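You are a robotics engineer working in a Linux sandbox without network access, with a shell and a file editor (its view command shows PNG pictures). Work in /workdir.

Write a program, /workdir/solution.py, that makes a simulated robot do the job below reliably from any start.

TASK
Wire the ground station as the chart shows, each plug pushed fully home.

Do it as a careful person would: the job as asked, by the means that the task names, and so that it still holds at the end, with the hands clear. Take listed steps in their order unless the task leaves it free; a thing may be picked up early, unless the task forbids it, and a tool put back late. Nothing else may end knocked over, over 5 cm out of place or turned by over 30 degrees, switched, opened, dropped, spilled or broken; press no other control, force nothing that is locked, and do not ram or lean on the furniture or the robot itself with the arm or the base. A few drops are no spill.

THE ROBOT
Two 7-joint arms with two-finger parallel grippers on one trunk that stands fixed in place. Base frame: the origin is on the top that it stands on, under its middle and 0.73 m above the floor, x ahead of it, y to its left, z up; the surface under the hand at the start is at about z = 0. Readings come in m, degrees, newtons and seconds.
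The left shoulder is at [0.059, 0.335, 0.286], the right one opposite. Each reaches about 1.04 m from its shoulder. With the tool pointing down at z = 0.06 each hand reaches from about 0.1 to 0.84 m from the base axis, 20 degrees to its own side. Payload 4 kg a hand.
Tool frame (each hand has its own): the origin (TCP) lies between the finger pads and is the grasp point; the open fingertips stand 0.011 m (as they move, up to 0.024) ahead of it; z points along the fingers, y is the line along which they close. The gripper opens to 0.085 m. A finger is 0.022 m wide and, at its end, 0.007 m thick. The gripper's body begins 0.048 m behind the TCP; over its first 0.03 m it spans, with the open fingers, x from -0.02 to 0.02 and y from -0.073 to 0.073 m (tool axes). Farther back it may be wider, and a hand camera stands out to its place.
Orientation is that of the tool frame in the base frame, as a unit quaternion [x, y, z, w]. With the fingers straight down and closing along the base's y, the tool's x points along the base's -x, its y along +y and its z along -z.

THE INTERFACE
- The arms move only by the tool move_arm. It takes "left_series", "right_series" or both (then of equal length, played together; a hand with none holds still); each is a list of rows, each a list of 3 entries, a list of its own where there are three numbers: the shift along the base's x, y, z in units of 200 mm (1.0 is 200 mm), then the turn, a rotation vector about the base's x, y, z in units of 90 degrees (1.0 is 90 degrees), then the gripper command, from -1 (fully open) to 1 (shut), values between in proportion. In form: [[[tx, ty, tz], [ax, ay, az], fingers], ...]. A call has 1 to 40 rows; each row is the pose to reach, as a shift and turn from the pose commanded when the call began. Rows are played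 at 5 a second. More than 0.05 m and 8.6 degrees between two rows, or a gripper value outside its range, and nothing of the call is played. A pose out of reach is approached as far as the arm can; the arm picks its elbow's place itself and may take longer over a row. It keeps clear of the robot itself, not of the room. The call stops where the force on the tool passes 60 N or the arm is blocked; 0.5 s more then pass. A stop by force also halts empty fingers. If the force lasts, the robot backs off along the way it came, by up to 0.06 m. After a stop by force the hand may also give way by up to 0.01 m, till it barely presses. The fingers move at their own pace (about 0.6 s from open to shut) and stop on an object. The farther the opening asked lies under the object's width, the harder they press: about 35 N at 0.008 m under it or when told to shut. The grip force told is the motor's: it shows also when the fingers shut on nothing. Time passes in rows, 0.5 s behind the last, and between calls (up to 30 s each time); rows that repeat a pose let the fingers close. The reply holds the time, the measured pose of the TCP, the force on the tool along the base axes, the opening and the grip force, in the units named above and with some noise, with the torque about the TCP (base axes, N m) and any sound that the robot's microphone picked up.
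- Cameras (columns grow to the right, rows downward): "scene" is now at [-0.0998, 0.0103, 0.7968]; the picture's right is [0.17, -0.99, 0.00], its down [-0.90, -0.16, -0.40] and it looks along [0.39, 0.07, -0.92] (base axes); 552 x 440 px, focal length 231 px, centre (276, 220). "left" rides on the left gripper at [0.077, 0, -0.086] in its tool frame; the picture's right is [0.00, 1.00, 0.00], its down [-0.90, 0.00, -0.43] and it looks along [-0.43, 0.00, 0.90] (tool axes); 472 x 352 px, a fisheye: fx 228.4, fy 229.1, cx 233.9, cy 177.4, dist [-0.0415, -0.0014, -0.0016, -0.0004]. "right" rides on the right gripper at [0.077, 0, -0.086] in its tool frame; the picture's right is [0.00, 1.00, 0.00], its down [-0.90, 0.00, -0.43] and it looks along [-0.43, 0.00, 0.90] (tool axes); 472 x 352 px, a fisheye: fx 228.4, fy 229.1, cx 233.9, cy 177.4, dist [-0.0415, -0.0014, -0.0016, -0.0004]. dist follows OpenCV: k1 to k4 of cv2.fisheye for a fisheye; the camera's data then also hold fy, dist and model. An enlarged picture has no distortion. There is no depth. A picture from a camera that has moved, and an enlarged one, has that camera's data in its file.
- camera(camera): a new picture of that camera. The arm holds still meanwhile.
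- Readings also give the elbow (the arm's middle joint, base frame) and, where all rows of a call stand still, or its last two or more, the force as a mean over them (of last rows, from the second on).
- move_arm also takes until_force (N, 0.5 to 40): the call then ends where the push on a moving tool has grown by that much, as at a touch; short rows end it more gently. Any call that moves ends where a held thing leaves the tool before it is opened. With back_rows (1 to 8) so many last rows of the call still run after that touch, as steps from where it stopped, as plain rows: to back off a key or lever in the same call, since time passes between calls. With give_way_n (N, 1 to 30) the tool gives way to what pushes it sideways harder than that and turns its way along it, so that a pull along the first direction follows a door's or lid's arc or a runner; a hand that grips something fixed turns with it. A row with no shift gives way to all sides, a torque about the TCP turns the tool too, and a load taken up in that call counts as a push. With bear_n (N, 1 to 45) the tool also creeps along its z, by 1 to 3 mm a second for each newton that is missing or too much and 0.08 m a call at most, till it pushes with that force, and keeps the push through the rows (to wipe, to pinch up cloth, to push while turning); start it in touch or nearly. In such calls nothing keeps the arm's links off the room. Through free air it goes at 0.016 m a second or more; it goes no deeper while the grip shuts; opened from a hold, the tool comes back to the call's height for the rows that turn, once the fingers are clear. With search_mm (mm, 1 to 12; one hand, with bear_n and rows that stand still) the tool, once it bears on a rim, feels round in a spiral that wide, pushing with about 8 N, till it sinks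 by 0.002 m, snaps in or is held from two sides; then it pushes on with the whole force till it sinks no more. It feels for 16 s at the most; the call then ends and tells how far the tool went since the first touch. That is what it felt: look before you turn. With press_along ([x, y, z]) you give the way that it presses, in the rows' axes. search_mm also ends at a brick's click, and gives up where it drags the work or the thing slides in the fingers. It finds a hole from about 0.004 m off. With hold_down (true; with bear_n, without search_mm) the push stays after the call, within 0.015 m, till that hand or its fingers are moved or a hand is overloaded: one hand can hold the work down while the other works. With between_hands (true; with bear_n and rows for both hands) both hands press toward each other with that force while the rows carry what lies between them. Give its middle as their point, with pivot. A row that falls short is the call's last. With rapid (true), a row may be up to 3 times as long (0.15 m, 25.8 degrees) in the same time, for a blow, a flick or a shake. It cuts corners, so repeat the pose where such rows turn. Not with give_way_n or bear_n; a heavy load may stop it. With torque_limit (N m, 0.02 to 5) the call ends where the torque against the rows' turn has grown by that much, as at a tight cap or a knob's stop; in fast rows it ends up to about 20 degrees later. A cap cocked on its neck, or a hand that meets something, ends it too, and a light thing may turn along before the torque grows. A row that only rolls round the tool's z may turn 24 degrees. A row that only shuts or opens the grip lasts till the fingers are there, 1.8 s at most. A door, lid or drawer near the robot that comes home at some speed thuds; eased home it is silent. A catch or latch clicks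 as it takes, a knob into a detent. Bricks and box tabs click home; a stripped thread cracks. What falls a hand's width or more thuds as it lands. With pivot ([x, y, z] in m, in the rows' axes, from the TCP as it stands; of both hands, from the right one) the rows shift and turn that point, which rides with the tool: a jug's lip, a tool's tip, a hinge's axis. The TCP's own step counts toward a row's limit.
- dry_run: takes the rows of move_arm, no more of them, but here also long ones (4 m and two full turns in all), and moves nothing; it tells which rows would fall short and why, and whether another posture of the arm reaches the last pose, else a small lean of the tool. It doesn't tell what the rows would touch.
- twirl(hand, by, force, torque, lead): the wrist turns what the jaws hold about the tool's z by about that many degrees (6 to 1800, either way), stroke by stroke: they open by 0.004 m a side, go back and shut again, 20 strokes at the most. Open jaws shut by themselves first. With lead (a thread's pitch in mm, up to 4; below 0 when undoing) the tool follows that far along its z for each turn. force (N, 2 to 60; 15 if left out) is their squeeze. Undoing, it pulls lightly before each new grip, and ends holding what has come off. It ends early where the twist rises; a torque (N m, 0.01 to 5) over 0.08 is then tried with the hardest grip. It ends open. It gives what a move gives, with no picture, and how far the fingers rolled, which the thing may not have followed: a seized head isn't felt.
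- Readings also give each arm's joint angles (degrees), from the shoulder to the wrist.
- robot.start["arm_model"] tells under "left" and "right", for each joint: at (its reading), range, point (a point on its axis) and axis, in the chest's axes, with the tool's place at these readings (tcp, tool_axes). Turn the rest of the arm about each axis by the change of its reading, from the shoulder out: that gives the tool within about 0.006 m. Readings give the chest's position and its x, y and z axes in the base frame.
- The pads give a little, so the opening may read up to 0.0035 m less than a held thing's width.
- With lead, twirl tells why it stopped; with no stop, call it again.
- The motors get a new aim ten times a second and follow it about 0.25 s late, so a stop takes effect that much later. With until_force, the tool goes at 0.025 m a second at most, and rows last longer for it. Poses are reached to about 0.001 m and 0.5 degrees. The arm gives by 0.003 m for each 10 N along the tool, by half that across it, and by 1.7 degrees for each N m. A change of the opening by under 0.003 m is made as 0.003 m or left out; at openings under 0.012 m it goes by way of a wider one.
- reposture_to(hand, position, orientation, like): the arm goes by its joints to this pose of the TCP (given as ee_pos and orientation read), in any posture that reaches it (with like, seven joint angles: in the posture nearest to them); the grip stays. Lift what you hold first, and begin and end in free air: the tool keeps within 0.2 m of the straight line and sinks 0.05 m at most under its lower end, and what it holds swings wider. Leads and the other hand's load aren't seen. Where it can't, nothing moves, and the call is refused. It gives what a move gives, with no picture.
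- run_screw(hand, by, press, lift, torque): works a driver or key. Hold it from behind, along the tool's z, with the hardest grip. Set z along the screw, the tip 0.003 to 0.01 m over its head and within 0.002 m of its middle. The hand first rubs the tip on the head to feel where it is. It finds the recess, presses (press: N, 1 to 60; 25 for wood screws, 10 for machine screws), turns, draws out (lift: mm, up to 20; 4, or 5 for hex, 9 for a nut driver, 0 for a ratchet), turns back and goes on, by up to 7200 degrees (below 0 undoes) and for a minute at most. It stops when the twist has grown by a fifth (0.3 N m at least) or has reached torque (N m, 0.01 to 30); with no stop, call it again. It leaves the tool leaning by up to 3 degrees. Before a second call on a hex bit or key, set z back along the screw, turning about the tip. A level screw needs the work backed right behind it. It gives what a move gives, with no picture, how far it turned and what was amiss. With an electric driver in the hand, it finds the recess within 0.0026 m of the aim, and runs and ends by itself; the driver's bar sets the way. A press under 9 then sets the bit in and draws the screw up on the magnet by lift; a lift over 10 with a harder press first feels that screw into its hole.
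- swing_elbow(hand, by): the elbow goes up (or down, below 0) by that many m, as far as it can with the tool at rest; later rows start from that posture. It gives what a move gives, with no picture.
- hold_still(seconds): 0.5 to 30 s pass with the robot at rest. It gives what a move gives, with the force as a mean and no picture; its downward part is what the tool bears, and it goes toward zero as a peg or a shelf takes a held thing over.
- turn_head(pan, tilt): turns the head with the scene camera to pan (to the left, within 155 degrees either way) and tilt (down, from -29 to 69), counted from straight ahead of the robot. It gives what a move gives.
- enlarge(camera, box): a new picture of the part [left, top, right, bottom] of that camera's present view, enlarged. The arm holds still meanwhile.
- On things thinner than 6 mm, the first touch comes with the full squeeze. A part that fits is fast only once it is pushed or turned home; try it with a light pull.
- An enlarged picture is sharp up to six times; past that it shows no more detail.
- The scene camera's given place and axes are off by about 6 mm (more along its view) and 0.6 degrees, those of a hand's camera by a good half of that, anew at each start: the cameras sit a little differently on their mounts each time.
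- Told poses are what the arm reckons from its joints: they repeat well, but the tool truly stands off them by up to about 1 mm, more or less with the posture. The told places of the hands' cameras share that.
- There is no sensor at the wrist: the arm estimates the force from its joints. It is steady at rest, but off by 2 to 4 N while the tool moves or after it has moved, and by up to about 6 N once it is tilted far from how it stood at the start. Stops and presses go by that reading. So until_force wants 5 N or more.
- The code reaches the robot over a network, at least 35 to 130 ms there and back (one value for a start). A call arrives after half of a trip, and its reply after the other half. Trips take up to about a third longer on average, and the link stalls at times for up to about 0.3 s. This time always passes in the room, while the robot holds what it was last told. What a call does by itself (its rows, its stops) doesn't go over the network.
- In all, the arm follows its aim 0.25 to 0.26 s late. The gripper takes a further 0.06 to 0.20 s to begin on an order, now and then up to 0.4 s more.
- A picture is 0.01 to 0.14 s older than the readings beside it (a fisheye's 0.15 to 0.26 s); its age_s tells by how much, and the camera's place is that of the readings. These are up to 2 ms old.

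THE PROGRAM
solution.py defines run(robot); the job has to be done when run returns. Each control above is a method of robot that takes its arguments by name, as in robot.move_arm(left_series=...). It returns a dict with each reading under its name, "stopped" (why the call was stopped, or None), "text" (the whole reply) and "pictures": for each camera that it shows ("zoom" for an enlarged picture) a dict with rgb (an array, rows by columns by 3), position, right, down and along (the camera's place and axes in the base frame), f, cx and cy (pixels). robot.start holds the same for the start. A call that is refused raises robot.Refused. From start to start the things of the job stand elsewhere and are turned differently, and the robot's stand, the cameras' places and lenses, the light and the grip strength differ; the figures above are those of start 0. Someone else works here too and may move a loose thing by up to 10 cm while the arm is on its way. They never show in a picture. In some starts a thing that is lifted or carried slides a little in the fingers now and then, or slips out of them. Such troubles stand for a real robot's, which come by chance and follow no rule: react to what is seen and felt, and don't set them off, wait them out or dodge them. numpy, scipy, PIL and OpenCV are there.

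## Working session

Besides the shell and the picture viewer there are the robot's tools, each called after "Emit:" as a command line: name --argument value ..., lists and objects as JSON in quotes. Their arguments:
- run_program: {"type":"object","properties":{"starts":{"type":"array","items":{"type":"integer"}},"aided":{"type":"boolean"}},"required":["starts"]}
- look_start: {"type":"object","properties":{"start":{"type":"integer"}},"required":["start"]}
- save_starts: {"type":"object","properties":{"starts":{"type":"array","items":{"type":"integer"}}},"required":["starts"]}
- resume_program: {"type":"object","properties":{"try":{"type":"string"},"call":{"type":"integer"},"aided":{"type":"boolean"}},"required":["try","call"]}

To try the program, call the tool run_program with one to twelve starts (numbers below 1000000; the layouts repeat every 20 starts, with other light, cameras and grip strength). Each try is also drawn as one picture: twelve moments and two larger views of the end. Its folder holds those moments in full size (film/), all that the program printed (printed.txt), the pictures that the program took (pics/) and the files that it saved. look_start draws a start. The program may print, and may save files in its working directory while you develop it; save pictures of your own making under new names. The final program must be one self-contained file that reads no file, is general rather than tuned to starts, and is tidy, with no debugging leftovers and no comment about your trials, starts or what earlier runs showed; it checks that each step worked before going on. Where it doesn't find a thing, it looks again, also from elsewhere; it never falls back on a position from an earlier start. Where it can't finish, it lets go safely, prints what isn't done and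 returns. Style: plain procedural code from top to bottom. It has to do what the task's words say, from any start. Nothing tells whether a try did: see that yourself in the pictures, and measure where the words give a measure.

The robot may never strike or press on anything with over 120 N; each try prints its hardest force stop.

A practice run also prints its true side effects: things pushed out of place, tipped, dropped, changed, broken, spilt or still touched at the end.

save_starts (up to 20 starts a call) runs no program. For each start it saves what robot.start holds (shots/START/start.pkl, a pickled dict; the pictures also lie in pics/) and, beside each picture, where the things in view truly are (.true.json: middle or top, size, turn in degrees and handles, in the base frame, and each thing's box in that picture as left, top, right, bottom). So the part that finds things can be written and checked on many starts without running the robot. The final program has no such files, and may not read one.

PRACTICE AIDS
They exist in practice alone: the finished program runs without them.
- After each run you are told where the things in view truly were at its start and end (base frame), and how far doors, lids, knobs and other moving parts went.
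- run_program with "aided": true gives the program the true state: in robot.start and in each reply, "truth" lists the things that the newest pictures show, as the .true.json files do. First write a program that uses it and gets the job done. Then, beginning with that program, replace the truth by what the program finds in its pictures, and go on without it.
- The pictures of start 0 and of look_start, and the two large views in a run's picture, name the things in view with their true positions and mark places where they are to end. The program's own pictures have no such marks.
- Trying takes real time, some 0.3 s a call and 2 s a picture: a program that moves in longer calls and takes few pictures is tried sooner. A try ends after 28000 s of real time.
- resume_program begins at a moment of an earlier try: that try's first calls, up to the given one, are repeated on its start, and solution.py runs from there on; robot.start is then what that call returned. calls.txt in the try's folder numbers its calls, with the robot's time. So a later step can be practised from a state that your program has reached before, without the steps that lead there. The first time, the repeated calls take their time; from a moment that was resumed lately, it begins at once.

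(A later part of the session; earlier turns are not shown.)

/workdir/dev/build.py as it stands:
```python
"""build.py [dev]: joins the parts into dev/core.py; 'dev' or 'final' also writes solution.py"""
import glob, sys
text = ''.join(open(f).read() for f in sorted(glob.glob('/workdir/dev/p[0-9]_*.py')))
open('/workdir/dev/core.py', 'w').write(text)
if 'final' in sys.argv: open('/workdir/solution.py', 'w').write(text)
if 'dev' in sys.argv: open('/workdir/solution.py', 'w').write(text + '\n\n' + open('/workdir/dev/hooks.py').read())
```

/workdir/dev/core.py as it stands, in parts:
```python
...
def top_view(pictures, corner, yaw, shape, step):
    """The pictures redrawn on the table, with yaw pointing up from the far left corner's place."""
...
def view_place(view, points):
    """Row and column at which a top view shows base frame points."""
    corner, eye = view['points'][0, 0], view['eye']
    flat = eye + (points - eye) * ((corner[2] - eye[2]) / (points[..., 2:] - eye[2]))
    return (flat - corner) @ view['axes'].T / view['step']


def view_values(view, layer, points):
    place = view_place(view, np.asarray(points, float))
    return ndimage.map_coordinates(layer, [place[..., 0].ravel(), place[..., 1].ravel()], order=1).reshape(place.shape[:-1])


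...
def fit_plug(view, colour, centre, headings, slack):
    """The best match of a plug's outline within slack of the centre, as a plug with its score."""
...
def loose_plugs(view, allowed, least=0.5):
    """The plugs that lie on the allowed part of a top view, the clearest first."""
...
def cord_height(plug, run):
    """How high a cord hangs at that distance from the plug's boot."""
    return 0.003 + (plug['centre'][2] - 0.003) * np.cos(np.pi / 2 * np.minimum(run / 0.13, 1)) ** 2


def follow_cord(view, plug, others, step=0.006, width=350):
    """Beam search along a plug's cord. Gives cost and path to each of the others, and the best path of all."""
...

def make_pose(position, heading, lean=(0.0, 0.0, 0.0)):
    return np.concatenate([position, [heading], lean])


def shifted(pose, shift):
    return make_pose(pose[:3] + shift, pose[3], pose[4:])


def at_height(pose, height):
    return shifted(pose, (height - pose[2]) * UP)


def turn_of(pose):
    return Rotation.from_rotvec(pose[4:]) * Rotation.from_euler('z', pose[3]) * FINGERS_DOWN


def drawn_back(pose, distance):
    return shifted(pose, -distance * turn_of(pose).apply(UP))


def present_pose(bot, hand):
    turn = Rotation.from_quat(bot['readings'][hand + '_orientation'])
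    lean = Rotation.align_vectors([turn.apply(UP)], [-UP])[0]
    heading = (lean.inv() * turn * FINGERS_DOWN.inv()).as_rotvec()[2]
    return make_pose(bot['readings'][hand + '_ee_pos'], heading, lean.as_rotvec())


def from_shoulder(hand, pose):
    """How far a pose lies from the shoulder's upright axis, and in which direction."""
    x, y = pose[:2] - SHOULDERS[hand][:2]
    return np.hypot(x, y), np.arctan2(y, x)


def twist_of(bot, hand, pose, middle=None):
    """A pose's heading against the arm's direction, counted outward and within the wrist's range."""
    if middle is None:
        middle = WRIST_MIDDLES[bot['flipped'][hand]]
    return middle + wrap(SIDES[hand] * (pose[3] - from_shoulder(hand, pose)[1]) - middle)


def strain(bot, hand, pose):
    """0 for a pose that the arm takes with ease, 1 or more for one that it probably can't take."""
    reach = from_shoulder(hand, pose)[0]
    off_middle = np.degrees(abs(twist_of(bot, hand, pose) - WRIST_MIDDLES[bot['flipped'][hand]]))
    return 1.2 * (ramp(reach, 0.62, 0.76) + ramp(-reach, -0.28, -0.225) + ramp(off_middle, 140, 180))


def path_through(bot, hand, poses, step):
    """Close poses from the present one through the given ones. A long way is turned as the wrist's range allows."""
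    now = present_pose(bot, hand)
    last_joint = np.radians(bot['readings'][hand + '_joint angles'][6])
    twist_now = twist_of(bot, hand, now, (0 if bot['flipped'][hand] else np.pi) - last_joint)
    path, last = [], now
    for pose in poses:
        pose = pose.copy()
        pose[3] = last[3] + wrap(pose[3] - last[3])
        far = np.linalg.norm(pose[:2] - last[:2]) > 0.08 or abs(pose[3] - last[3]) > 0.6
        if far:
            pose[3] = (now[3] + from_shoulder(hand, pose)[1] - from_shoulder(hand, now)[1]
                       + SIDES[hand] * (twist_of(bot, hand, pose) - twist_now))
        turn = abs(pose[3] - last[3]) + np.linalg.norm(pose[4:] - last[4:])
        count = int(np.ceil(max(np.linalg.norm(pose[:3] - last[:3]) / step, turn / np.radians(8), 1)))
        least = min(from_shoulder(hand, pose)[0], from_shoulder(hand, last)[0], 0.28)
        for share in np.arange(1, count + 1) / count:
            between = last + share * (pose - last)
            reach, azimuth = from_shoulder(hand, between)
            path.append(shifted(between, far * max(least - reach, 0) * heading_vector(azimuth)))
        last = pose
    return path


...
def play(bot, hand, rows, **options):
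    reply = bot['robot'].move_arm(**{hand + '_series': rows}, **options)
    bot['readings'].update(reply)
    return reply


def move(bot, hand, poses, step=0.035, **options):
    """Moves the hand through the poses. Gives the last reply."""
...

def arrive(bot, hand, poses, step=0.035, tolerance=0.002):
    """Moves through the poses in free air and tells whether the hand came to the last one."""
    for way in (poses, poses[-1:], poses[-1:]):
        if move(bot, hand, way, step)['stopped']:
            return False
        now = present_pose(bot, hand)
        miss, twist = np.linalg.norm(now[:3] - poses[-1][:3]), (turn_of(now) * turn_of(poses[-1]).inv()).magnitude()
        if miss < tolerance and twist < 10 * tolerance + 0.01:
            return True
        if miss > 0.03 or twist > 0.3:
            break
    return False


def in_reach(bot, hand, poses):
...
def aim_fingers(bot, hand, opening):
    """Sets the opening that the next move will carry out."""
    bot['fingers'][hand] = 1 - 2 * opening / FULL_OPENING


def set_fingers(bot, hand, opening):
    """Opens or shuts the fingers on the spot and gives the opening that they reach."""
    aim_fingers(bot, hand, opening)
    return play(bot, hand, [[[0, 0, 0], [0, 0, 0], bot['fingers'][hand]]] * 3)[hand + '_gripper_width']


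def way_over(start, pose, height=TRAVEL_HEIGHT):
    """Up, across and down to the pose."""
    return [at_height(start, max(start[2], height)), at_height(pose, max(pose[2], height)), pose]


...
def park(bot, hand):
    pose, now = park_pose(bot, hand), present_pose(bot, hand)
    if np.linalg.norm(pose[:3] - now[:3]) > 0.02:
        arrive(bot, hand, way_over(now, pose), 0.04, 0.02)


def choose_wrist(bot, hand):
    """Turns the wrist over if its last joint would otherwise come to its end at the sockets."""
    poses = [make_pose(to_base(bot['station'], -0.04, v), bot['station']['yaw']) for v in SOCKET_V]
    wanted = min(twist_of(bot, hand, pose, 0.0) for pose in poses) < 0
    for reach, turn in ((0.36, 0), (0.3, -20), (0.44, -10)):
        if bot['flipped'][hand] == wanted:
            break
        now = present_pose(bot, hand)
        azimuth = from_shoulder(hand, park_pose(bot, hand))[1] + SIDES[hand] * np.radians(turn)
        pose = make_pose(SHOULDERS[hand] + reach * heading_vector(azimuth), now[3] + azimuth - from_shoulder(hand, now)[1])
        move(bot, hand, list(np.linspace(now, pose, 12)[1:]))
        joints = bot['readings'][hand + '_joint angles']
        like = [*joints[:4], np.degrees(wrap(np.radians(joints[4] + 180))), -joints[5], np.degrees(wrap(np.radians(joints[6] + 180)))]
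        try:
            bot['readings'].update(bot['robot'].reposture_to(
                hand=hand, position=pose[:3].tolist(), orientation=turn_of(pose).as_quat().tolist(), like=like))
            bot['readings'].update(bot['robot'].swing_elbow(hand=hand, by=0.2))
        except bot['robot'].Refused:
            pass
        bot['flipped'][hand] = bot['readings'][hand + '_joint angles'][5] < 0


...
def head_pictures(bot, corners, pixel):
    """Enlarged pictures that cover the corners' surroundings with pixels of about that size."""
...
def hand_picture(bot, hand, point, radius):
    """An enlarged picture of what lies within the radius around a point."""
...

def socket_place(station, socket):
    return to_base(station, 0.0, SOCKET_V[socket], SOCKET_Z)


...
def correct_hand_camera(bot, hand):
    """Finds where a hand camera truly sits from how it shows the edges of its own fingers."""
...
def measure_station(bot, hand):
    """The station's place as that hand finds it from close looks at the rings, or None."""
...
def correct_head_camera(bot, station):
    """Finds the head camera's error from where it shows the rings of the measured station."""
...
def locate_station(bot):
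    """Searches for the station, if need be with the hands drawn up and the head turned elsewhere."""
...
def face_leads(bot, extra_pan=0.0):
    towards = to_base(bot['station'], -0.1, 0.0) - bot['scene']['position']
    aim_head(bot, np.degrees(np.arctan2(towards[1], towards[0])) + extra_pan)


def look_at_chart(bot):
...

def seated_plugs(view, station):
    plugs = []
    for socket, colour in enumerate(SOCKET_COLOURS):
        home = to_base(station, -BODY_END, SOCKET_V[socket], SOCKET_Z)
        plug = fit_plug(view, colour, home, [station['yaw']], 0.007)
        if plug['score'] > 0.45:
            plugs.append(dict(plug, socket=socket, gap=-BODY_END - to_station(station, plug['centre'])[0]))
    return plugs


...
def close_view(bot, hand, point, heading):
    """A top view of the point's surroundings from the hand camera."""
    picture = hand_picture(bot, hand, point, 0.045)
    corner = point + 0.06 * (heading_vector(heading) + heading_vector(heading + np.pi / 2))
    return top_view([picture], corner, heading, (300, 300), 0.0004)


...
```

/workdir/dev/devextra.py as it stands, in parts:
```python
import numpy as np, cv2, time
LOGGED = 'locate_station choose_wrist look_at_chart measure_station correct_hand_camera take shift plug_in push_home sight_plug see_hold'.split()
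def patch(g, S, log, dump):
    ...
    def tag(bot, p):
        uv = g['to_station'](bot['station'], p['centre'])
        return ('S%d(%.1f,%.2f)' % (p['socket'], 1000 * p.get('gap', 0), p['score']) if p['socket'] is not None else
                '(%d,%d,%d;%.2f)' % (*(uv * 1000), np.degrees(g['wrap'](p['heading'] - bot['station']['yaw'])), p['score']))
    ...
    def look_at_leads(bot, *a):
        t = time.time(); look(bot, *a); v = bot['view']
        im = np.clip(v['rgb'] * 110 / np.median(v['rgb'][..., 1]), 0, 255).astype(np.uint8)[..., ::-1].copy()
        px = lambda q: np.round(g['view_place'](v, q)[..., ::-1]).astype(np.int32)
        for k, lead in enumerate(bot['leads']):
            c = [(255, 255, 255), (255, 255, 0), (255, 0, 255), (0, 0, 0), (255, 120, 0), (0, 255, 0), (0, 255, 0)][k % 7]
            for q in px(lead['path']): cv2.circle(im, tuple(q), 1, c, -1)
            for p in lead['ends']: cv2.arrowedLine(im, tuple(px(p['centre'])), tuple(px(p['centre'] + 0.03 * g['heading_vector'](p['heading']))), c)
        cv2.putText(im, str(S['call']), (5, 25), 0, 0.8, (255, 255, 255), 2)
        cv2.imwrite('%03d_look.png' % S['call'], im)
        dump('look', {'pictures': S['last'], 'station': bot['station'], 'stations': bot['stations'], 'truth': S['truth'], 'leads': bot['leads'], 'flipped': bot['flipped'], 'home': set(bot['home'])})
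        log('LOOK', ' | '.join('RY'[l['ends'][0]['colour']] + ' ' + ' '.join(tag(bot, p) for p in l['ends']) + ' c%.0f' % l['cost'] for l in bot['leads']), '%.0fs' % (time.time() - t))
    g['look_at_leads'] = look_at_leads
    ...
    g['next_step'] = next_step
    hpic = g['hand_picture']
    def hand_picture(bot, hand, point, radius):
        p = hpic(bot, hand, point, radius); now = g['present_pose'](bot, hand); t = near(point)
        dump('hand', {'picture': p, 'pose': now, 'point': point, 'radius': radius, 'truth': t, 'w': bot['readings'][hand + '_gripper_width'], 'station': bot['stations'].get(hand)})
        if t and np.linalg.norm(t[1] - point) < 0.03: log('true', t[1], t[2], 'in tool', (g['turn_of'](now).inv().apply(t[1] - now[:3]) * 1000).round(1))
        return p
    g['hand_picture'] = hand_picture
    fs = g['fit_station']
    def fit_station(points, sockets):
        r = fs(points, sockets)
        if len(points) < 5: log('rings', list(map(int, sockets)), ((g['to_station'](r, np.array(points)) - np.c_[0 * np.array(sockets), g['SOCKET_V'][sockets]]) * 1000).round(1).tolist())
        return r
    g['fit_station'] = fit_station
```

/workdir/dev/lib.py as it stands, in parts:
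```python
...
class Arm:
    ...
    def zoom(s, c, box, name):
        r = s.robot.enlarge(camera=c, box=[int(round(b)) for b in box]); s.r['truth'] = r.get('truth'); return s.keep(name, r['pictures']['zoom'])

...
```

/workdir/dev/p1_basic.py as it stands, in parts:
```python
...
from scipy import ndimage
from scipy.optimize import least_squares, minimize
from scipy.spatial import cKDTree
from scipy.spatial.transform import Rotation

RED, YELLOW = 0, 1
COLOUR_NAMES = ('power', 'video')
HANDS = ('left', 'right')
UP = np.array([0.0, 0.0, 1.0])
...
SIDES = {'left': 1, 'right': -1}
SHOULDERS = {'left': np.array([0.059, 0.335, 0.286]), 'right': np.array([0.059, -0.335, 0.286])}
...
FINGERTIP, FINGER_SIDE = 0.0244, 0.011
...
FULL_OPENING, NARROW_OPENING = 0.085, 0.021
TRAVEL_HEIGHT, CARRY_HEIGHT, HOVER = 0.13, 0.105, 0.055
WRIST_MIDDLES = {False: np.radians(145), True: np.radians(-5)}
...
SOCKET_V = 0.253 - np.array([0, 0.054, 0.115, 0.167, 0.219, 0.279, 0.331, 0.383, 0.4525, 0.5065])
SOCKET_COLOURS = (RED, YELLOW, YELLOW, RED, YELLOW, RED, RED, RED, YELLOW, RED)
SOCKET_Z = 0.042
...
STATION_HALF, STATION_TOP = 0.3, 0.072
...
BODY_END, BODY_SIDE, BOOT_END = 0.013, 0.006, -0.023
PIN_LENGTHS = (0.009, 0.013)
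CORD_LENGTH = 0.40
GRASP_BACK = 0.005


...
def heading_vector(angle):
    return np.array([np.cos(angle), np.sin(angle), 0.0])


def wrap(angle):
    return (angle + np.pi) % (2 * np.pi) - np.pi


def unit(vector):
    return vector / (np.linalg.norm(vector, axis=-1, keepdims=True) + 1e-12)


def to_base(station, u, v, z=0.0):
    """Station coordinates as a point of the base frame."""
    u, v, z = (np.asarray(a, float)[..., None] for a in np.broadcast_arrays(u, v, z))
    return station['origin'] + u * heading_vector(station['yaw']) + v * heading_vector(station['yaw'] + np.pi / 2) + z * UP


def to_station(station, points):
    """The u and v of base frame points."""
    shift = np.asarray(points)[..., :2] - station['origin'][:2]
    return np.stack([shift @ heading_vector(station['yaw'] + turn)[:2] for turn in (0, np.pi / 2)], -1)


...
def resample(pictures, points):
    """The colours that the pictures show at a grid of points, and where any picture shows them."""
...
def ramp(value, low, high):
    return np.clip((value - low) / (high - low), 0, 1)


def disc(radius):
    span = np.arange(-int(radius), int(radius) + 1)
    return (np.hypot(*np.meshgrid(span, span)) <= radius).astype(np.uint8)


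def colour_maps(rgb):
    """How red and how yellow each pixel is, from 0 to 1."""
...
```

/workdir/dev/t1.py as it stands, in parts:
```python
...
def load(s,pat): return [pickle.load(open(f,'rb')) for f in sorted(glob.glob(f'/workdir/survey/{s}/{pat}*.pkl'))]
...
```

View /workdir/runs/012_start25/film.png

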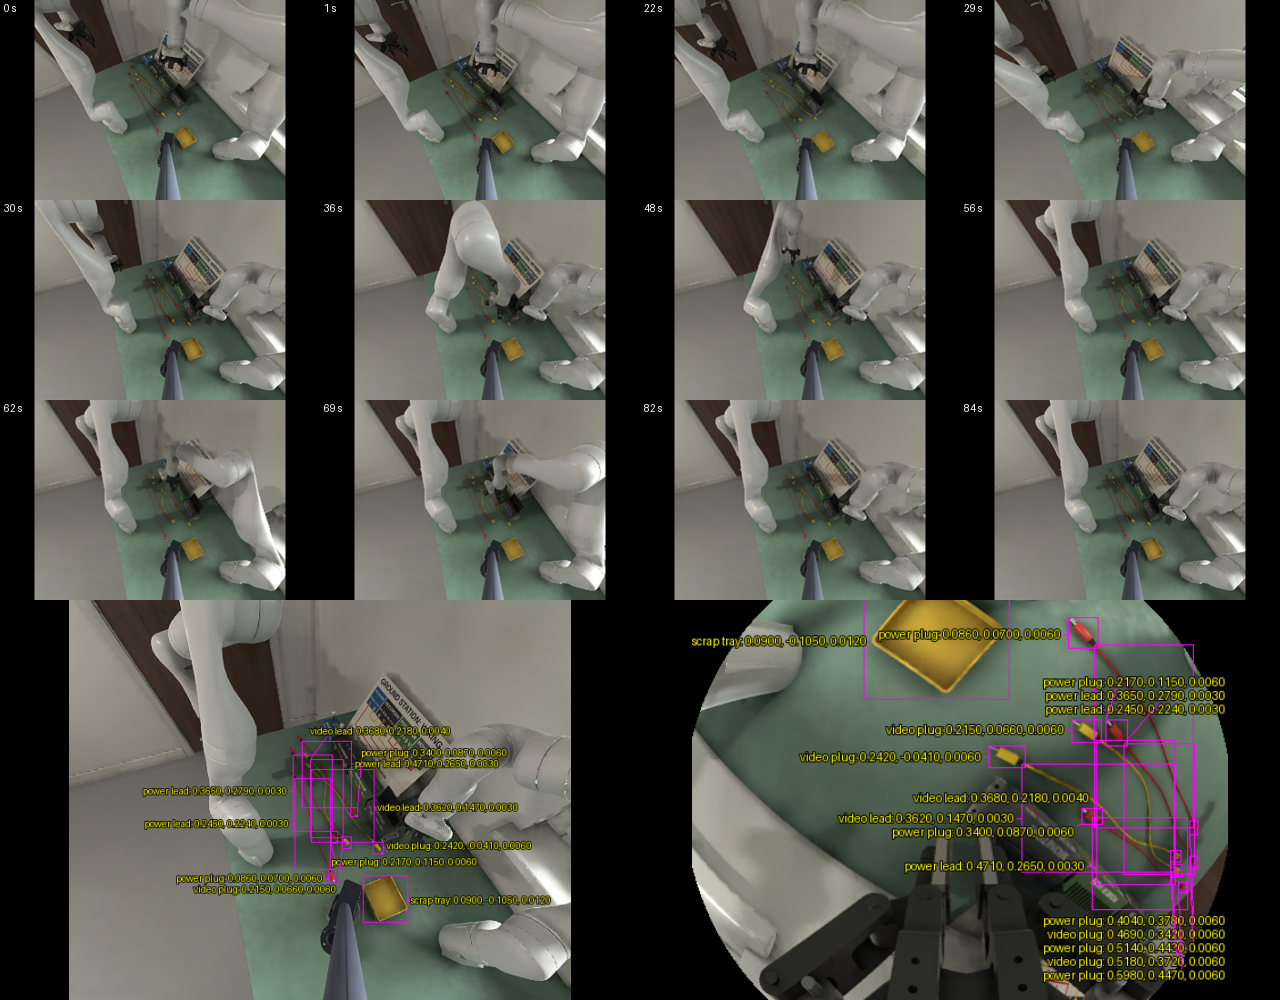

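```bash
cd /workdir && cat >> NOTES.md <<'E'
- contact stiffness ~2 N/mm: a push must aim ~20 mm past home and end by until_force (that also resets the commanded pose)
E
python - <<'E'
import re
def sub(f, a, b):
    s = open(f).read(); assert s.count(a) == 1, (f, a, s.count(a)); open(f, 'w').write(s.replace(a, b))
p1, p4, p5, p6 = ['dev/p1_basic.py', 'dev/p4_motion.py', 'dev/p5_cameras.py', 'dev/p6_survey.py']
sub(p1, "GRASP_BACK = 0.005\n", """GRASP_BACK = 0.006
# Where the top of a plug changes colour: place along the pin, height over the axis, change of colour toward the pin.
PLUG_EDGES = ((-0.023, 0.002, -1), (-0.013, 0.005, 1), (0.0127, 0.0057, -1))
""")
sub(p1, "from scipy.optimize import least_squares, minimize\nfrom scipy.spatial import cKDTree\n", "from scipy.interpolate import interp1d\nfrom scipy.optimize import least_squares\n")
sub(p4, """        turn = abs(pose[3] - last[3]) + np.linalg.norm(pose[4:] - last[4:])
        count = int(np.ceil(max(np.linalg.norm(pose[:3] - last[:3]) / step, turn / np.radians(8), 1)))
        least = min(from_shoulder(hand, pose)[0], from_shoulder(hand, last)[0], 0.28)
        for share in np.arange(1, count + 1) / count:
            between = last + share * (pose - last)
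            reach, azimuth = from_shoulder(hand, between)
            path.append(shifted(between, far * max(least - reach, 0) * heading_vector(azimuth)))
        last = pose
""", """        leg = np.linspace(last, pose, 100)
        outward = leg[:, :2] - SHOULDERS[hand][:2]
        reach = np.linalg.norm(outward, axis=1, keepdims=True)
        leg[:, :2] += far * unit(outward) * np.maximum(min(reach[0, 0], reach[-1, 0], 0.28) - reach, 0)
        change = np.diff(leg, axis=0, prepend=leg[:1])
        turn = np.abs(change[:, 3]) + np.linalg.norm(change[:, 4:], axis=1)
        rows = np.cumsum(np.maximum(np.linalg.norm(change[:, :3], axis=1) / step, turn / np.radians(8)) + 1e-9)
        path += list(interp1d(rows, leg, axis=0)(np.linspace(0, rows[-1], int(rows[-1]) + 2)[1:]))
        last = pose
""")
sub(p4, "def arrive(bot, hand, poses, step=0.035, tolerance=0.002):", "def arrive(bot, hand, poses, step=0.035, tolerance=0.0025):")
sub(p4, "for reach, turn in ((0.36, 0), (0.3, -20), (0.44, -10)):", "for reach, turn in ((0.44, -10), (0.5, -20), (0.4, 10)):")
sub(p4, """        arrive(bot, hand, way_over(now, pose), 0.04, 0.02)
""", """        arrive(bot, hand, way_over(now, pose), 0.04, 0.02)
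        aside = heading_vector(from_shoulder(hand, pose)[1] + np.pi / 2)
        if abs((bot['readings'][hand + '_elbow'] - SHOULDERS[hand]) @ aside) > 0.07:
            bot['readings'].update(bot['robot'].swing_elbow(hand=hand, by=0.2))
""")
sub(p4, "            bot['readings'].update(bot['robot'].swing_elbow(hand=hand, by=0.2))\n        except", "        except")
E
cat > dev/p6_survey.py <<'E'


# ---------------------------------------------------------------- what lies where
# A lead is a dict of its two ends and the path of its cord from the first end's boot.
# An end that is out of sight is guessed from the cord and has a score of 0.

def seated_plugs(view, station):
    plugs = []
    for socket, colour in enumerate(SOCKET_COLOURS):
        home = to_base(station, -BODY_END, SOCKET_V[socket], SOCKET_Z)
        plug = fit_plug(view, colour, home, [station['yaw']], 0.007)
        if plug['score'] > 0.45:
            plugs.append(dict(plug, socket=socket))
    return plugs


def bulky_things(view):
    """Where a top view shows something red or yellow that is too big for a plug."""
    mask = (view['maps'].max(0) > 0.3).astype(np.uint8)
    return cv2.dilate(cv2.morphologyEx(mask, cv2.MORPH_OPEN, disc(0.016 / view['step'])), disc(0.012 / view['step'])) > 0


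def further_plugs(view, station, known, least):
    """The plugs on the table that a top view shows besides the known ones."""
    u, v = np.moveaxis(to_station(station, view['points']), -1, 0)
    on_table = ((u < -0.003) | (np.abs(v) > STATION_HALF)) & ~bulky_things(view)
    return [plug for plug in loose_plugs(view, on_table, least)
            if all(np.linalg.norm(view_place(view, plug['centre']) - view_place(view, other['centre'])) * view['step'] > 0.014
                   for other in known if other['colour'] == plug['colour'])]


def same_plug(plug, other):
    if plug['socket'] is not None or other['socket'] is not None:
        return plug['socket'] == other['socket']
    return (plug['colour'] == other['colour'] and np.linalg.norm(plug['centre'] - other['centre']) < 0.012
            and abs(wrap(plug['heading'] - other['heading'])) < 0.5)


def partial_pairings(items):
    """Every way to group some of the items in twos."""
    if len(items) < 2:
        yield []
        return
    yield from partial_pairings(items[1:])
    for k in range(1, len(items)):
        for rest in partial_pairings(items[1:k] + items[k + 1:]):
            yield [(items[0], items[k])] + rest


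def whole_lead(view, first, second, path):
    """The lead of two plugs, its path raised along the rays of sight to where it hangs from the second."""
    heights = np.maximum(path[:, 2], cord_height(second, np.linspace(CORD_LENGTH, 0, len(path))))
    rays = path - view['eye']
    return {'ends': [first, second], 'path': view['eye'] + rays * ((heights - view['eye'][2]) / rays[:, 2])[:, None]}


def guessed_lead(plug, path):
    heading = np.arctan2(*(path[-1] - path[-3])[1::-1])
    centre = (path[-1] - BOOT_END * heading_vector(heading)) * [1, 1, 0] + BODY_SIDE * UP
    return {'ends': [plug, dict(plug, centre=centre, heading=heading, socket=None, score=0.0)], 'path': path}


def join_plugs(view, plugs, earlier):
    """Sorts the plugs of one colour into leads by their cords and by what was known of those that have not moved."""
    traces = [follow_cord(view, plug, plugs) for plug in plugs]
    known = [lead['ends'] for lead in earlier if lead['ends'][1]['score']]
    was_in = [next((k for k, ends in enumerate(known) if any(same_plug(plug, end) for end in ends)), None) for plug in plugs]
    costs = {}
    for i, j in itertools.combinations(range(len(plugs)), 2):
        both_ways = sorted((traces[i][0][j][0], traces[j][0][i][0]))
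        costs[i, j] = min(np.mean(both_ways), both_ways[0] + 4)
        if None not in (was_in[i], was_in[j]):
            costs[i, j] += -4 if was_in[i] == was_in[j] else 4
    worth = [20 if plug['socket'] is not None else 8 + 12 * ramp(plug['score'], 0.45, 0.7) for plug in plugs]
    count = SOCKET_COLOURS.count(plugs[0]['colour']) // 2
    pairs = min((pairs for pairs in partial_pairings(list(range(len(plugs)))) if len(pairs) <= count),
                key=lambda pairs: sum(costs[i, j] - worth[i] - worth[j] for i, j in pairs))
    leads = []
    for pair in pairs:
        i, j = min(pair, pair[::-1], key=lambda way: traces[way[0]][0][way[1]][0])
        leads.append(whole_lead(view, plugs[i], plugs[j], traces[i][0][j][1]))
    for k in sorted(set(range(len(plugs))) - set(sum(pairs, ())), key=lambda k: -worth[k]):
        if plugs[k]['socket'] is not None or len(leads) < count:
            leads.append(guessed_lead(plugs[k], traces[k][1]))
    return leads


def sort_into_leads(view, plugs, earlier):
    groups = [[plug for plug in plugs if plug['colour'] == colour][:SOCKET_COLOURS.count(colour) + 2] for colour in (RED, YELLOW)]
    return [lead for group in groups if group for lead in join_plugs(view, group, earlier)]


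def plugs_from_above(bot, u, v, known):
    """The plugs around a place on the table that a hand camera shows besides the known ones."""
    station = bot['station']
    point = to_base(station, np.clip(u, -0.34, -0.03), np.clip(v, -0.38, 0.34), BODY_SIDE)
    poses = [at_height(make_pose(point + 0.04 * heading_vector(angle), angle), 0.17) for angle in np.radians(np.arange(0, 360, 45))]
    options = [(hand, pose) for hand in bot['stations'] for pose in poses if to_station(station, pose[:3])[0] < -0.05]
    for hand, pose in sorted(options, key=lambda option: strain(bot, *option))[:6]:
        park(bot, other_hand(hand))
        way = way_over(present_pose(bot, hand), pose)
        if in_reach(bot, hand, way) and arrive(bot, hand, way):
            return further_plugs(close_view(bot, hand, point, pose[3], 0.1), station, known, 0.6)
    return []


def look_at_leads(bot):
    """Finds the plugs, in sockets or loose, and which belong together. What the head misses, a hand looks for."""
    for hand in HANDS:
        park(bot, hand)
    station = bot['station']
    corners = to_base(station, [0.05, 0.05, -0.38, -0.38], [0.42, -0.46, 0.42, -0.46])
    view = top_view(head_pictures(bot, corners, 0.0009), to_base(station, 0.1, 0.44, 0.004), station['yaw'], (520, 940), 0.001)
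    plugs = seated_plugs(view, station)
    plugs += further_plugs(view, station, plugs, 0.45)
    leads = sort_into_leads(view, plugs, bot['leads'])
    places = [to_station(station, lead['ends'][1]['centre']) for lead in leads if not lead['ends'][1]['score']]
    if len(leads) < len(bot['pairs']):
        places += itertools.product((-0.1, -0.26), np.linspace(-0.32, 0.32, 5))
    for u, v in places:
        if sum(end['score'] > 0 for lead in leads for end in lead['ends']) < len(SOCKET_V):
            plugs += plugs_from_above(bot, u, v, plugs)
            leads = sort_into_leads(view, plugs, bot['leads'])
    for hand in HANDS:
        park(bot, hand)
    bot.update(view=view, leads=leads, bulky=view['points'][::8, ::8][bulky_things(view)[::8, ::8]])
    bot['home'] &= filled_sockets(bot)


def path_from(lead, plug):
    return lead['path'] if lead['ends'][0] is plug else lead['path'][::-1]


def other_end(lead, plug):
    return lead['ends'][lead['ends'][0] is plug]


def sockets_of(lead):
    return tuple(sorted(end['socket'] for end in lead['ends'] if end['socket'] is not None))


def filled_sockets(bot):
    return {socket for lead in bot['leads'] for socket in sockets_of(lead)}
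E
cat > dev/p7_plan.py <<'E'


# ---------------------------------------------------------------- choosing how to take hold
# Obstacles are rows of x, y, z and radius. A grasp holds the plug's body or, if it names a run, its cord.

def balls(points, radius):
    points = np.reshape(points, (-1, 3))
    return np.column_stack([points, np.full(len(points), radius)])


def plug_balls(plug):
    axis = heading_vector(plug['heading'])
    return np.vstack([balls(plug['centre'] + np.outer(along, axis), radius) for along, radius in (
        (np.linspace(-0.007, 0.007, 4), BODY_SIDE), ([-0.015, -0.02], 0.004), ([0.016, 0.02, 0.024], 0.002))])


def fixed_obstacles(bot, sockets):
    """The station, plugs in the given sockets and bulky things on the table."""
    station = bot['station']
    v = np.arange(-STATION_HALF, STATION_HALF, 0.005)
    rows = [(-0.003, 0.003), (0, 0.025), (0, 0.05), (0, STATION_TOP), (0.015, STATION_TOP)]
    points = [to_base(station, u, v, z) for u, z in rows + [(0.03, z) for z in (0.08, 0.1, 0.12, 0.15)]]
    points += [to_base(station, np.arange(0, 0.1, 0.005), end, z) for end in v[[0, -1]] for z in (0.02, STATION_TOP)]
    plugs = [balls(to_base(station, np.arange(-0.04, 0, 0.006), SOCKET_V[socket], SOCKET_Z), BODY_SIDE) for socket in sockets]
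    return np.vstack([balls(np.vstack(points + [bot['bulky'] + 0.03 * UP]), 0.003)] + plugs)


def lead_obstacles(bot, lead, plug):
    """All plugs and cords but this plug and its own stretch of cord. A cord that lies on the plug is raised."""
    found = []
    for other in bot['leads']:
        path = ndimage.zoom(other['path'] if other is not lead else path_from(lead, plug)[30:], (2, 1), order=1) - 0.001 * UP
        along, across, _ = Rotation.from_euler('z', -plug['heading']).apply(path - plug['centre']).T
        crossing = path[(np.abs(along + 0.003) < 0.018) & (np.abs(across) < 0.004)]
        if len(crossing) and view_values(bot['view'], bot['view']['maps'][other['ends'][0]['colour']], crossing).max() > 0.5:
            path[:, 2] = np.maximum(path[:, 2], 0.014 - 0.2 * np.hypot(along, across))
        found += [balls(path, 0.002)] + [plug_balls(end) for end in other['ends'] if end is not plug]
    return np.vstack(found)


def clearance(pose, opening, obstacles):
    """How far the gripper at that pose stays from the obstacles."""
    x, y, z = turn_of(pose).inv().apply(obstacles[:, :3] - pose[:3]).T
    above_tip = FINGERTIP - z
    heights = [0.0, 0.008, 0.016, 0.038, 0.051, 0.072, 0.095]
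    wide = np.interp(above_tip, heights, np.r_[opening / 2 + np.array([0.007, 0.007, 0.013, 0.016, 0.032]), 0.058, 0.066])
    ahead = np.interp(above_tip, heights, [0.011, 0.011, 0.014, 0.014, 0.02, 0.022, 0.055])
    behind = np.interp(above_tip, heights, [0.011, 0.011, 0.014, 0.014, 0.02, 0.04, 0.1])
    gaps = np.max([np.abs(y) - wide, x - behind, -x - ahead, -above_tip], 0)
    return np.min(gaps - obstacles[:, 3])


def grasp_pose(grasp):
    """The fingertips' middle comes over the grasp's point at the grasp's height."""
    pose = make_pose(grasp['point'] * [1, 1, 0] + grasp['tips'] * UP, grasp['heading'], grasp['lean'])
    return drawn_back(pose, FINGERTIP - 0.0013 * bool(np.any(grasp['lean'])))


def body_grasp(plug, tips=0.0018, opening=NARROW_OPENING, cost=0.0):
    return {'point': plug['centre'] - GRASP_BACK * heading_vector(plug['heading']), 'heading': plug['heading'],
            'tips': plug['centre'][2] - BODY_SIDE + tips, 'lean': np.zeros(3), 'opening': opening, 'run': None, 'cost': cost}


def upright_grasps(plug):
    """The grasps from which a plug can go straight into a socket."""
    grasps = [body_grasp(plug), body_grasp(plug, 0.0045, cost=0.1), body_grasp(plug, 0.0045, 0.017, 0.3)]
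    return grasps if plug['score'] else []


def cord_grasps(bot, lead, plug):
    """The grasps on the stretch of a plug's cord that is seen to lie on the table."""
    path, grasps = path_from(lead, plug), []
    tint = view_values(bot['view'], bot['view']['maps'][plug['colour']], path)
    for k in range(3, min(len(path) - 8, 46), 2):
        if tint[k] > 0.5 and path[k, 2] < 0.006:
            grasps.append({'point': path[k], 'heading': np.arctan2(*(path[k - 1] - path[k + 1])[1::-1]), 'tips': 0.0008,
                           'lean': np.zeros(3), 'opening': 0.014, 'run': 0.006 * k, 'cost': 0.5 + 0.04 * k})
    return grasps


def shifting_grasps(bot, lead, plug):
    """The grasps by which a plug can be moved on the table: also leaning away from the station, or by its cord."""
    upright = upright_grasps(plug) + cord_grasps(bot, lead, plug)
    grasps, side = list(upright), heading_vector(bot['station']['yaw'] + np.pi / 2)
    for grasp, lean in itertools.product(upright[:1] + upright[2:6], np.radians([7, 13, 19, 25, 30])):
        across = abs(np.sin(grasp['heading'] - bot['station']['yaw']))
        rise = np.sin(lean) * (across * (grasp['opening'] / 2 + 0.005) + (1 - across) * FINGER_SIDE)
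        if grasp['run'] is None or lean < 0.25:
            grasps.append(dict(grasp, lean=-lean * side, tips=max(grasp['tips'], 0.001 + rise), cost=grasp['cost'] + 0.2 + 1.2 * lean))
    return grasps + [dict(grasp, heading=grasp['heading'] + np.pi, cost=grasp['cost'] + 0.3) for grasp in grasps]


def rated_grasps(bot, lead, plug, grasps):
    """The grasps that leave room for the gripper, for either hand, each with its cost, the best first."""
    fixed, loose = fixed_obstacles(bot, filled_sockets(bot) - {plug['socket']}), lead_obstacles(bot, lead, plug)
    rated = []
    for grasp in grasps:
        pose = grasp_pose(grasp)
        room = clearance(pose, grasp['opening'], loose)
        if plug['socket'] is not None or (clearance(pose, grasp['opening'], fixed) > 0 and room > -0.002):
            for hand in bot['stations']:
                failed = sum(hand == earlier['hand'] and np.linalg.norm(grasp_pose(earlier) - pose) < 0.012 for earlier in bot['failed'])
                cost = grasp['cost'] + 1.5 * ramp(-room, -0.0004, 0.002) + strain(bot, hand, pose) + 0.8 * failed
                if strain(bot, hand, pose) < 1.1:
                    rated.append(dict(grasp, hand=hand, cost=cost))
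    return sorted(rated, key=lambda grasp: grasp['cost'])


def hold_of(pose, plug):
    """How a plug sits in fingers that shut at this pose: its middle in the tool frame, and how its pin points up."""
    return {'centre': turn_of(pose).inv().apply(plug['centre'] - pose[:3]) * [1, 0, 1], 'pitch': 0.0}


def held_point(hold, along, above=0.0):
    """A point of the held plug in the tool frame."""
    cos, sin = np.cos(hold['pitch']), np.sin(hold['pitch'])
    return hold['centre'] - np.stack([along * cos - above * sin, 0 * cos, along * sin + above * cos], -1)


def socket_pose(bot, hand, socket, gap, hold):
    """The pose that brings the held plug's pin in line with the socket and its body to that gap before it."""
    station, pin = bot['stations'][hand], PIN_LENGTHS[SOCKET_COLOURS[socket]]
    pose = make_pose(np.zeros(3), station['yaw'], np.clip(hold['pitch'], -0.2, 0.08) * heading_vector(station['yaw'] + np.pi / 2))
    return shifted(pose, to_base(station, pin - gap, SOCKET_V[socket], SOCKET_Z) - turn_of(pose).apply(held_point(hold, BODY_END + pin)))


# ---------------------------------------------------------------- choosing the next step
# A step takes a plug by a grasp and either puts it into a socket or sets it down at a pose.

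def cheapest_first(steps):
    return sorted(steps, key=lambda step: step['cost'])


def seat_pose(bot, socket):
    return grasp_pose(body_grasp(seated_plug(bot['station'], socket)))


def socket_cost(bot, hand, socket):
    return strain(bot, hand, seat_pose(bot, socket)) + 0.4 * bot['missed'].count((hand, socket))


def plugging_steps(bot, lead, plug, socket):
    steps = []
    for grasp in rated_grasps(bot, lead, plug, upright_grasps(plug)):
        hand, poses = grasp['hand'], (grasp_pose(grasp), seat_pose(bot, socket))
        before, after = (twist_of(bot, hand, pose) + SIDES[hand] * from_shoulder(hand, pose)[1] for pose in poses)
        if strain(bot, hand, poses[1]) < 1.1:
            steps.append({'lead': lead, 'plug': plug, 'grasp': grasp, 'socket': socket,
                          'cost': grasp['cost'] + socket_cost(bot, hand, socket) + 0.8 * ramp(abs(after - before), 2.8, 4.2)})
    return cheapest_first(steps)


def pushing_cost(bot, lead, plug, place):
    """How much bringing a plug to that place may push its lead's other end out past the station's ends."""
    other = other_end(lead, plug)
    away = other['centre'] - plug['centre']
    push = np.clip(0.4 * (np.linalg.norm(away) - np.linalg.norm(other['centre'] - place)), 0, 0.05) * (other['socket'] is None)
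    before, after = (abs(to_station(bot['station'], other['centre'] + shift * unit(away))[1] + 0.02) for shift in (0, push))
    return 3 * (ramp(after, 0.3, 0.39) - ramp(before, 0.3, 0.39))


def resting_places(bot, lead, plug, hands):
    """Shifts and turns that would bring a plug to where those hands can take it from straight above, the best first."""
    station, other = bot['station'], other_end(lead, plug)
    fixed, loose = fixed_obstacles(bot, range(len(SOCKET_V))), lead_obstacles(bot, lead, plug)
    places = []
    for du, dv, turn in itertools.product(np.arange(-0.16, 0.161, 0.02), np.arange(-0.16, 0.161, 0.02), (0, -0.7, 0.7)):
        u, v = to_station(station, plug['centre']) + [du, dv]
        centre = to_base(station, u, v, BODY_SIDE)
        taut = ramp(np.linalg.norm(centre - other['centre']), 0.41, 0.47)
        if 0.03 < np.hypot(du, dv) < 0.17 and -0.3 < u < -0.05 and abs(v + 0.015) < 0.335 and (taut < 0.2 or other['socket'] is None):
            pose = grasp_pose(body_grasp({'centre': centre, 'heading': plug['heading'] + turn}))
            cost = (2 * ramp(-clearance(pose, NARROW_OPENING, fixed), -0.015, 0.005)
                    + ramp(-clearance(pose, NARROW_OPENING, loose), -0.015, 0.0) + min(strain(bot, hand, pose) for hand in hands)
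                    + 0.5 * taut + ramp(abs(v + 0.015), 0.28, 0.335) + pushing_cost(bot, lead, plug, centre))
            places.append({'shift': centre - plug['centre'], 'turn': turn, 'cost': cost + 5 * np.hypot(du, dv) + 0.5 * abs(turn)})
    return cheapest_first(places)


def shifting_steps(bot, lead, plug, socket=None):
    """Ways to bring a plug to a place from where it can go into the socket, or into any."""
    hands = [hand for hand in bot['stations'] if socket is None or strain(bot, hand, seat_pose(bot, socket)) < 0.8]
    grasps = shifting_grasps(bot, lead, plug) if plug['socket'] is None else upright_grasps(plug)
    places, fixed = resting_places(bot, lead, plug, hands or bot['stations']), fixed_obstacles(bot, range(len(SOCKET_V)))
    steps = []
    for grasp in rated_grasps(bot, lead, plug, grasps)[:16]:
        far_back = grasp['run'] is not None and grasp['run'] > 0.045
        for place in places:
            shift, turn = place['shift'], place['turn']
            if (turn and (far_back or np.any(grasp['lean']))) or (far_back and unit(shift) @ unit(grasp['point'] - plug['centre']) < 0.6):
                continue
            target = grasp_pose(dict(grasp, point=grasp['point'] + shift, heading=grasp['heading'] + turn, tips=grasp['tips'] + shift[2]))
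            if strain(bot, grasp['hand'], target) < 0.8 and clearance(target, grasp['opening'], fixed) > 0:
                steps.append({'lead': lead, 'plug': plug, 'grasp': grasp, 'socket': None, 'target': target,
                              'cost': grasp['cost'] + place['cost']})
                break
    return cheapest_first(steps)


def loop_of(station, pair):
    """About where a lead will lie once it joins the two sockets."""
    left, right = SOCKET_V[list(pair)]
    angle = np.linspace(0, np.pi, 40)
    depth = np.interp(abs(left - right), [0.06, 0.17, 0.33], [0.17, 0.15, 0.09])
    return to_base(station, -0.036 - depth * np.sin(angle) ** 0.7, (left + right) / 2 + (left - right) / 2 * np.cos(angle))


def opening_steps(bot, lead, pair):
    """The steps that begin a loose lead, dearer if it lies behind others or its loop would cover other plugs."""
    station = bot['station']
    ends = sorted(lead['ends'], key=lambda end: -to_station(station, end['centre'])[1])
    others = [end['centre'] for other in bot['leads'] if other is not lead for end in other['ends'] if end['socket'] is None]
    nearness = np.array([np.linalg.norm(loop_of(station, pair)[:, :2] - centre[:2], axis=1).min() for centre in others])
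    options = [plugging_steps(bot, lead, end, socket) for end, socket in zip(ends, pair)]
    cost = (0.5 * np.sum(1 - ramp(nearness, 0.02, 0.06)) - 8 * to_station(station, lead['path'])[:, 0].mean()
            + sum(0.5 * (not steps) + 1.5 * np.linalg.norm(end['centre'] - socket_place(station, socket))
                  for steps, end, socket in zip(options, ends, pair)))
    return [dict(step, cost=step['cost'] + cost + pushing_cost(bot, lead, step['plug'], socket_place(station, step['socket'])))
            for steps in options for step in steps]


def is_cramped(bot, plug):
    """Whether the station, with its sockets filled, would leave no room to take the plug from straight above."""
    return clearance(grasp_pose(body_grasp(plug)), NARROW_OPENING, fixed_obstacles(bot, range(len(SOCKET_V)))) < 0


def stray_plugs(bot, partners):
    """The seated plugs that have to come out again, because their lead can't end where the chart wants it."""
    strays = []
    for lead in bot['leads']:
        sockets = sockets_of(lead)
        for plug in lead['ends']:
            wanted = partners.get(plug['socket'])
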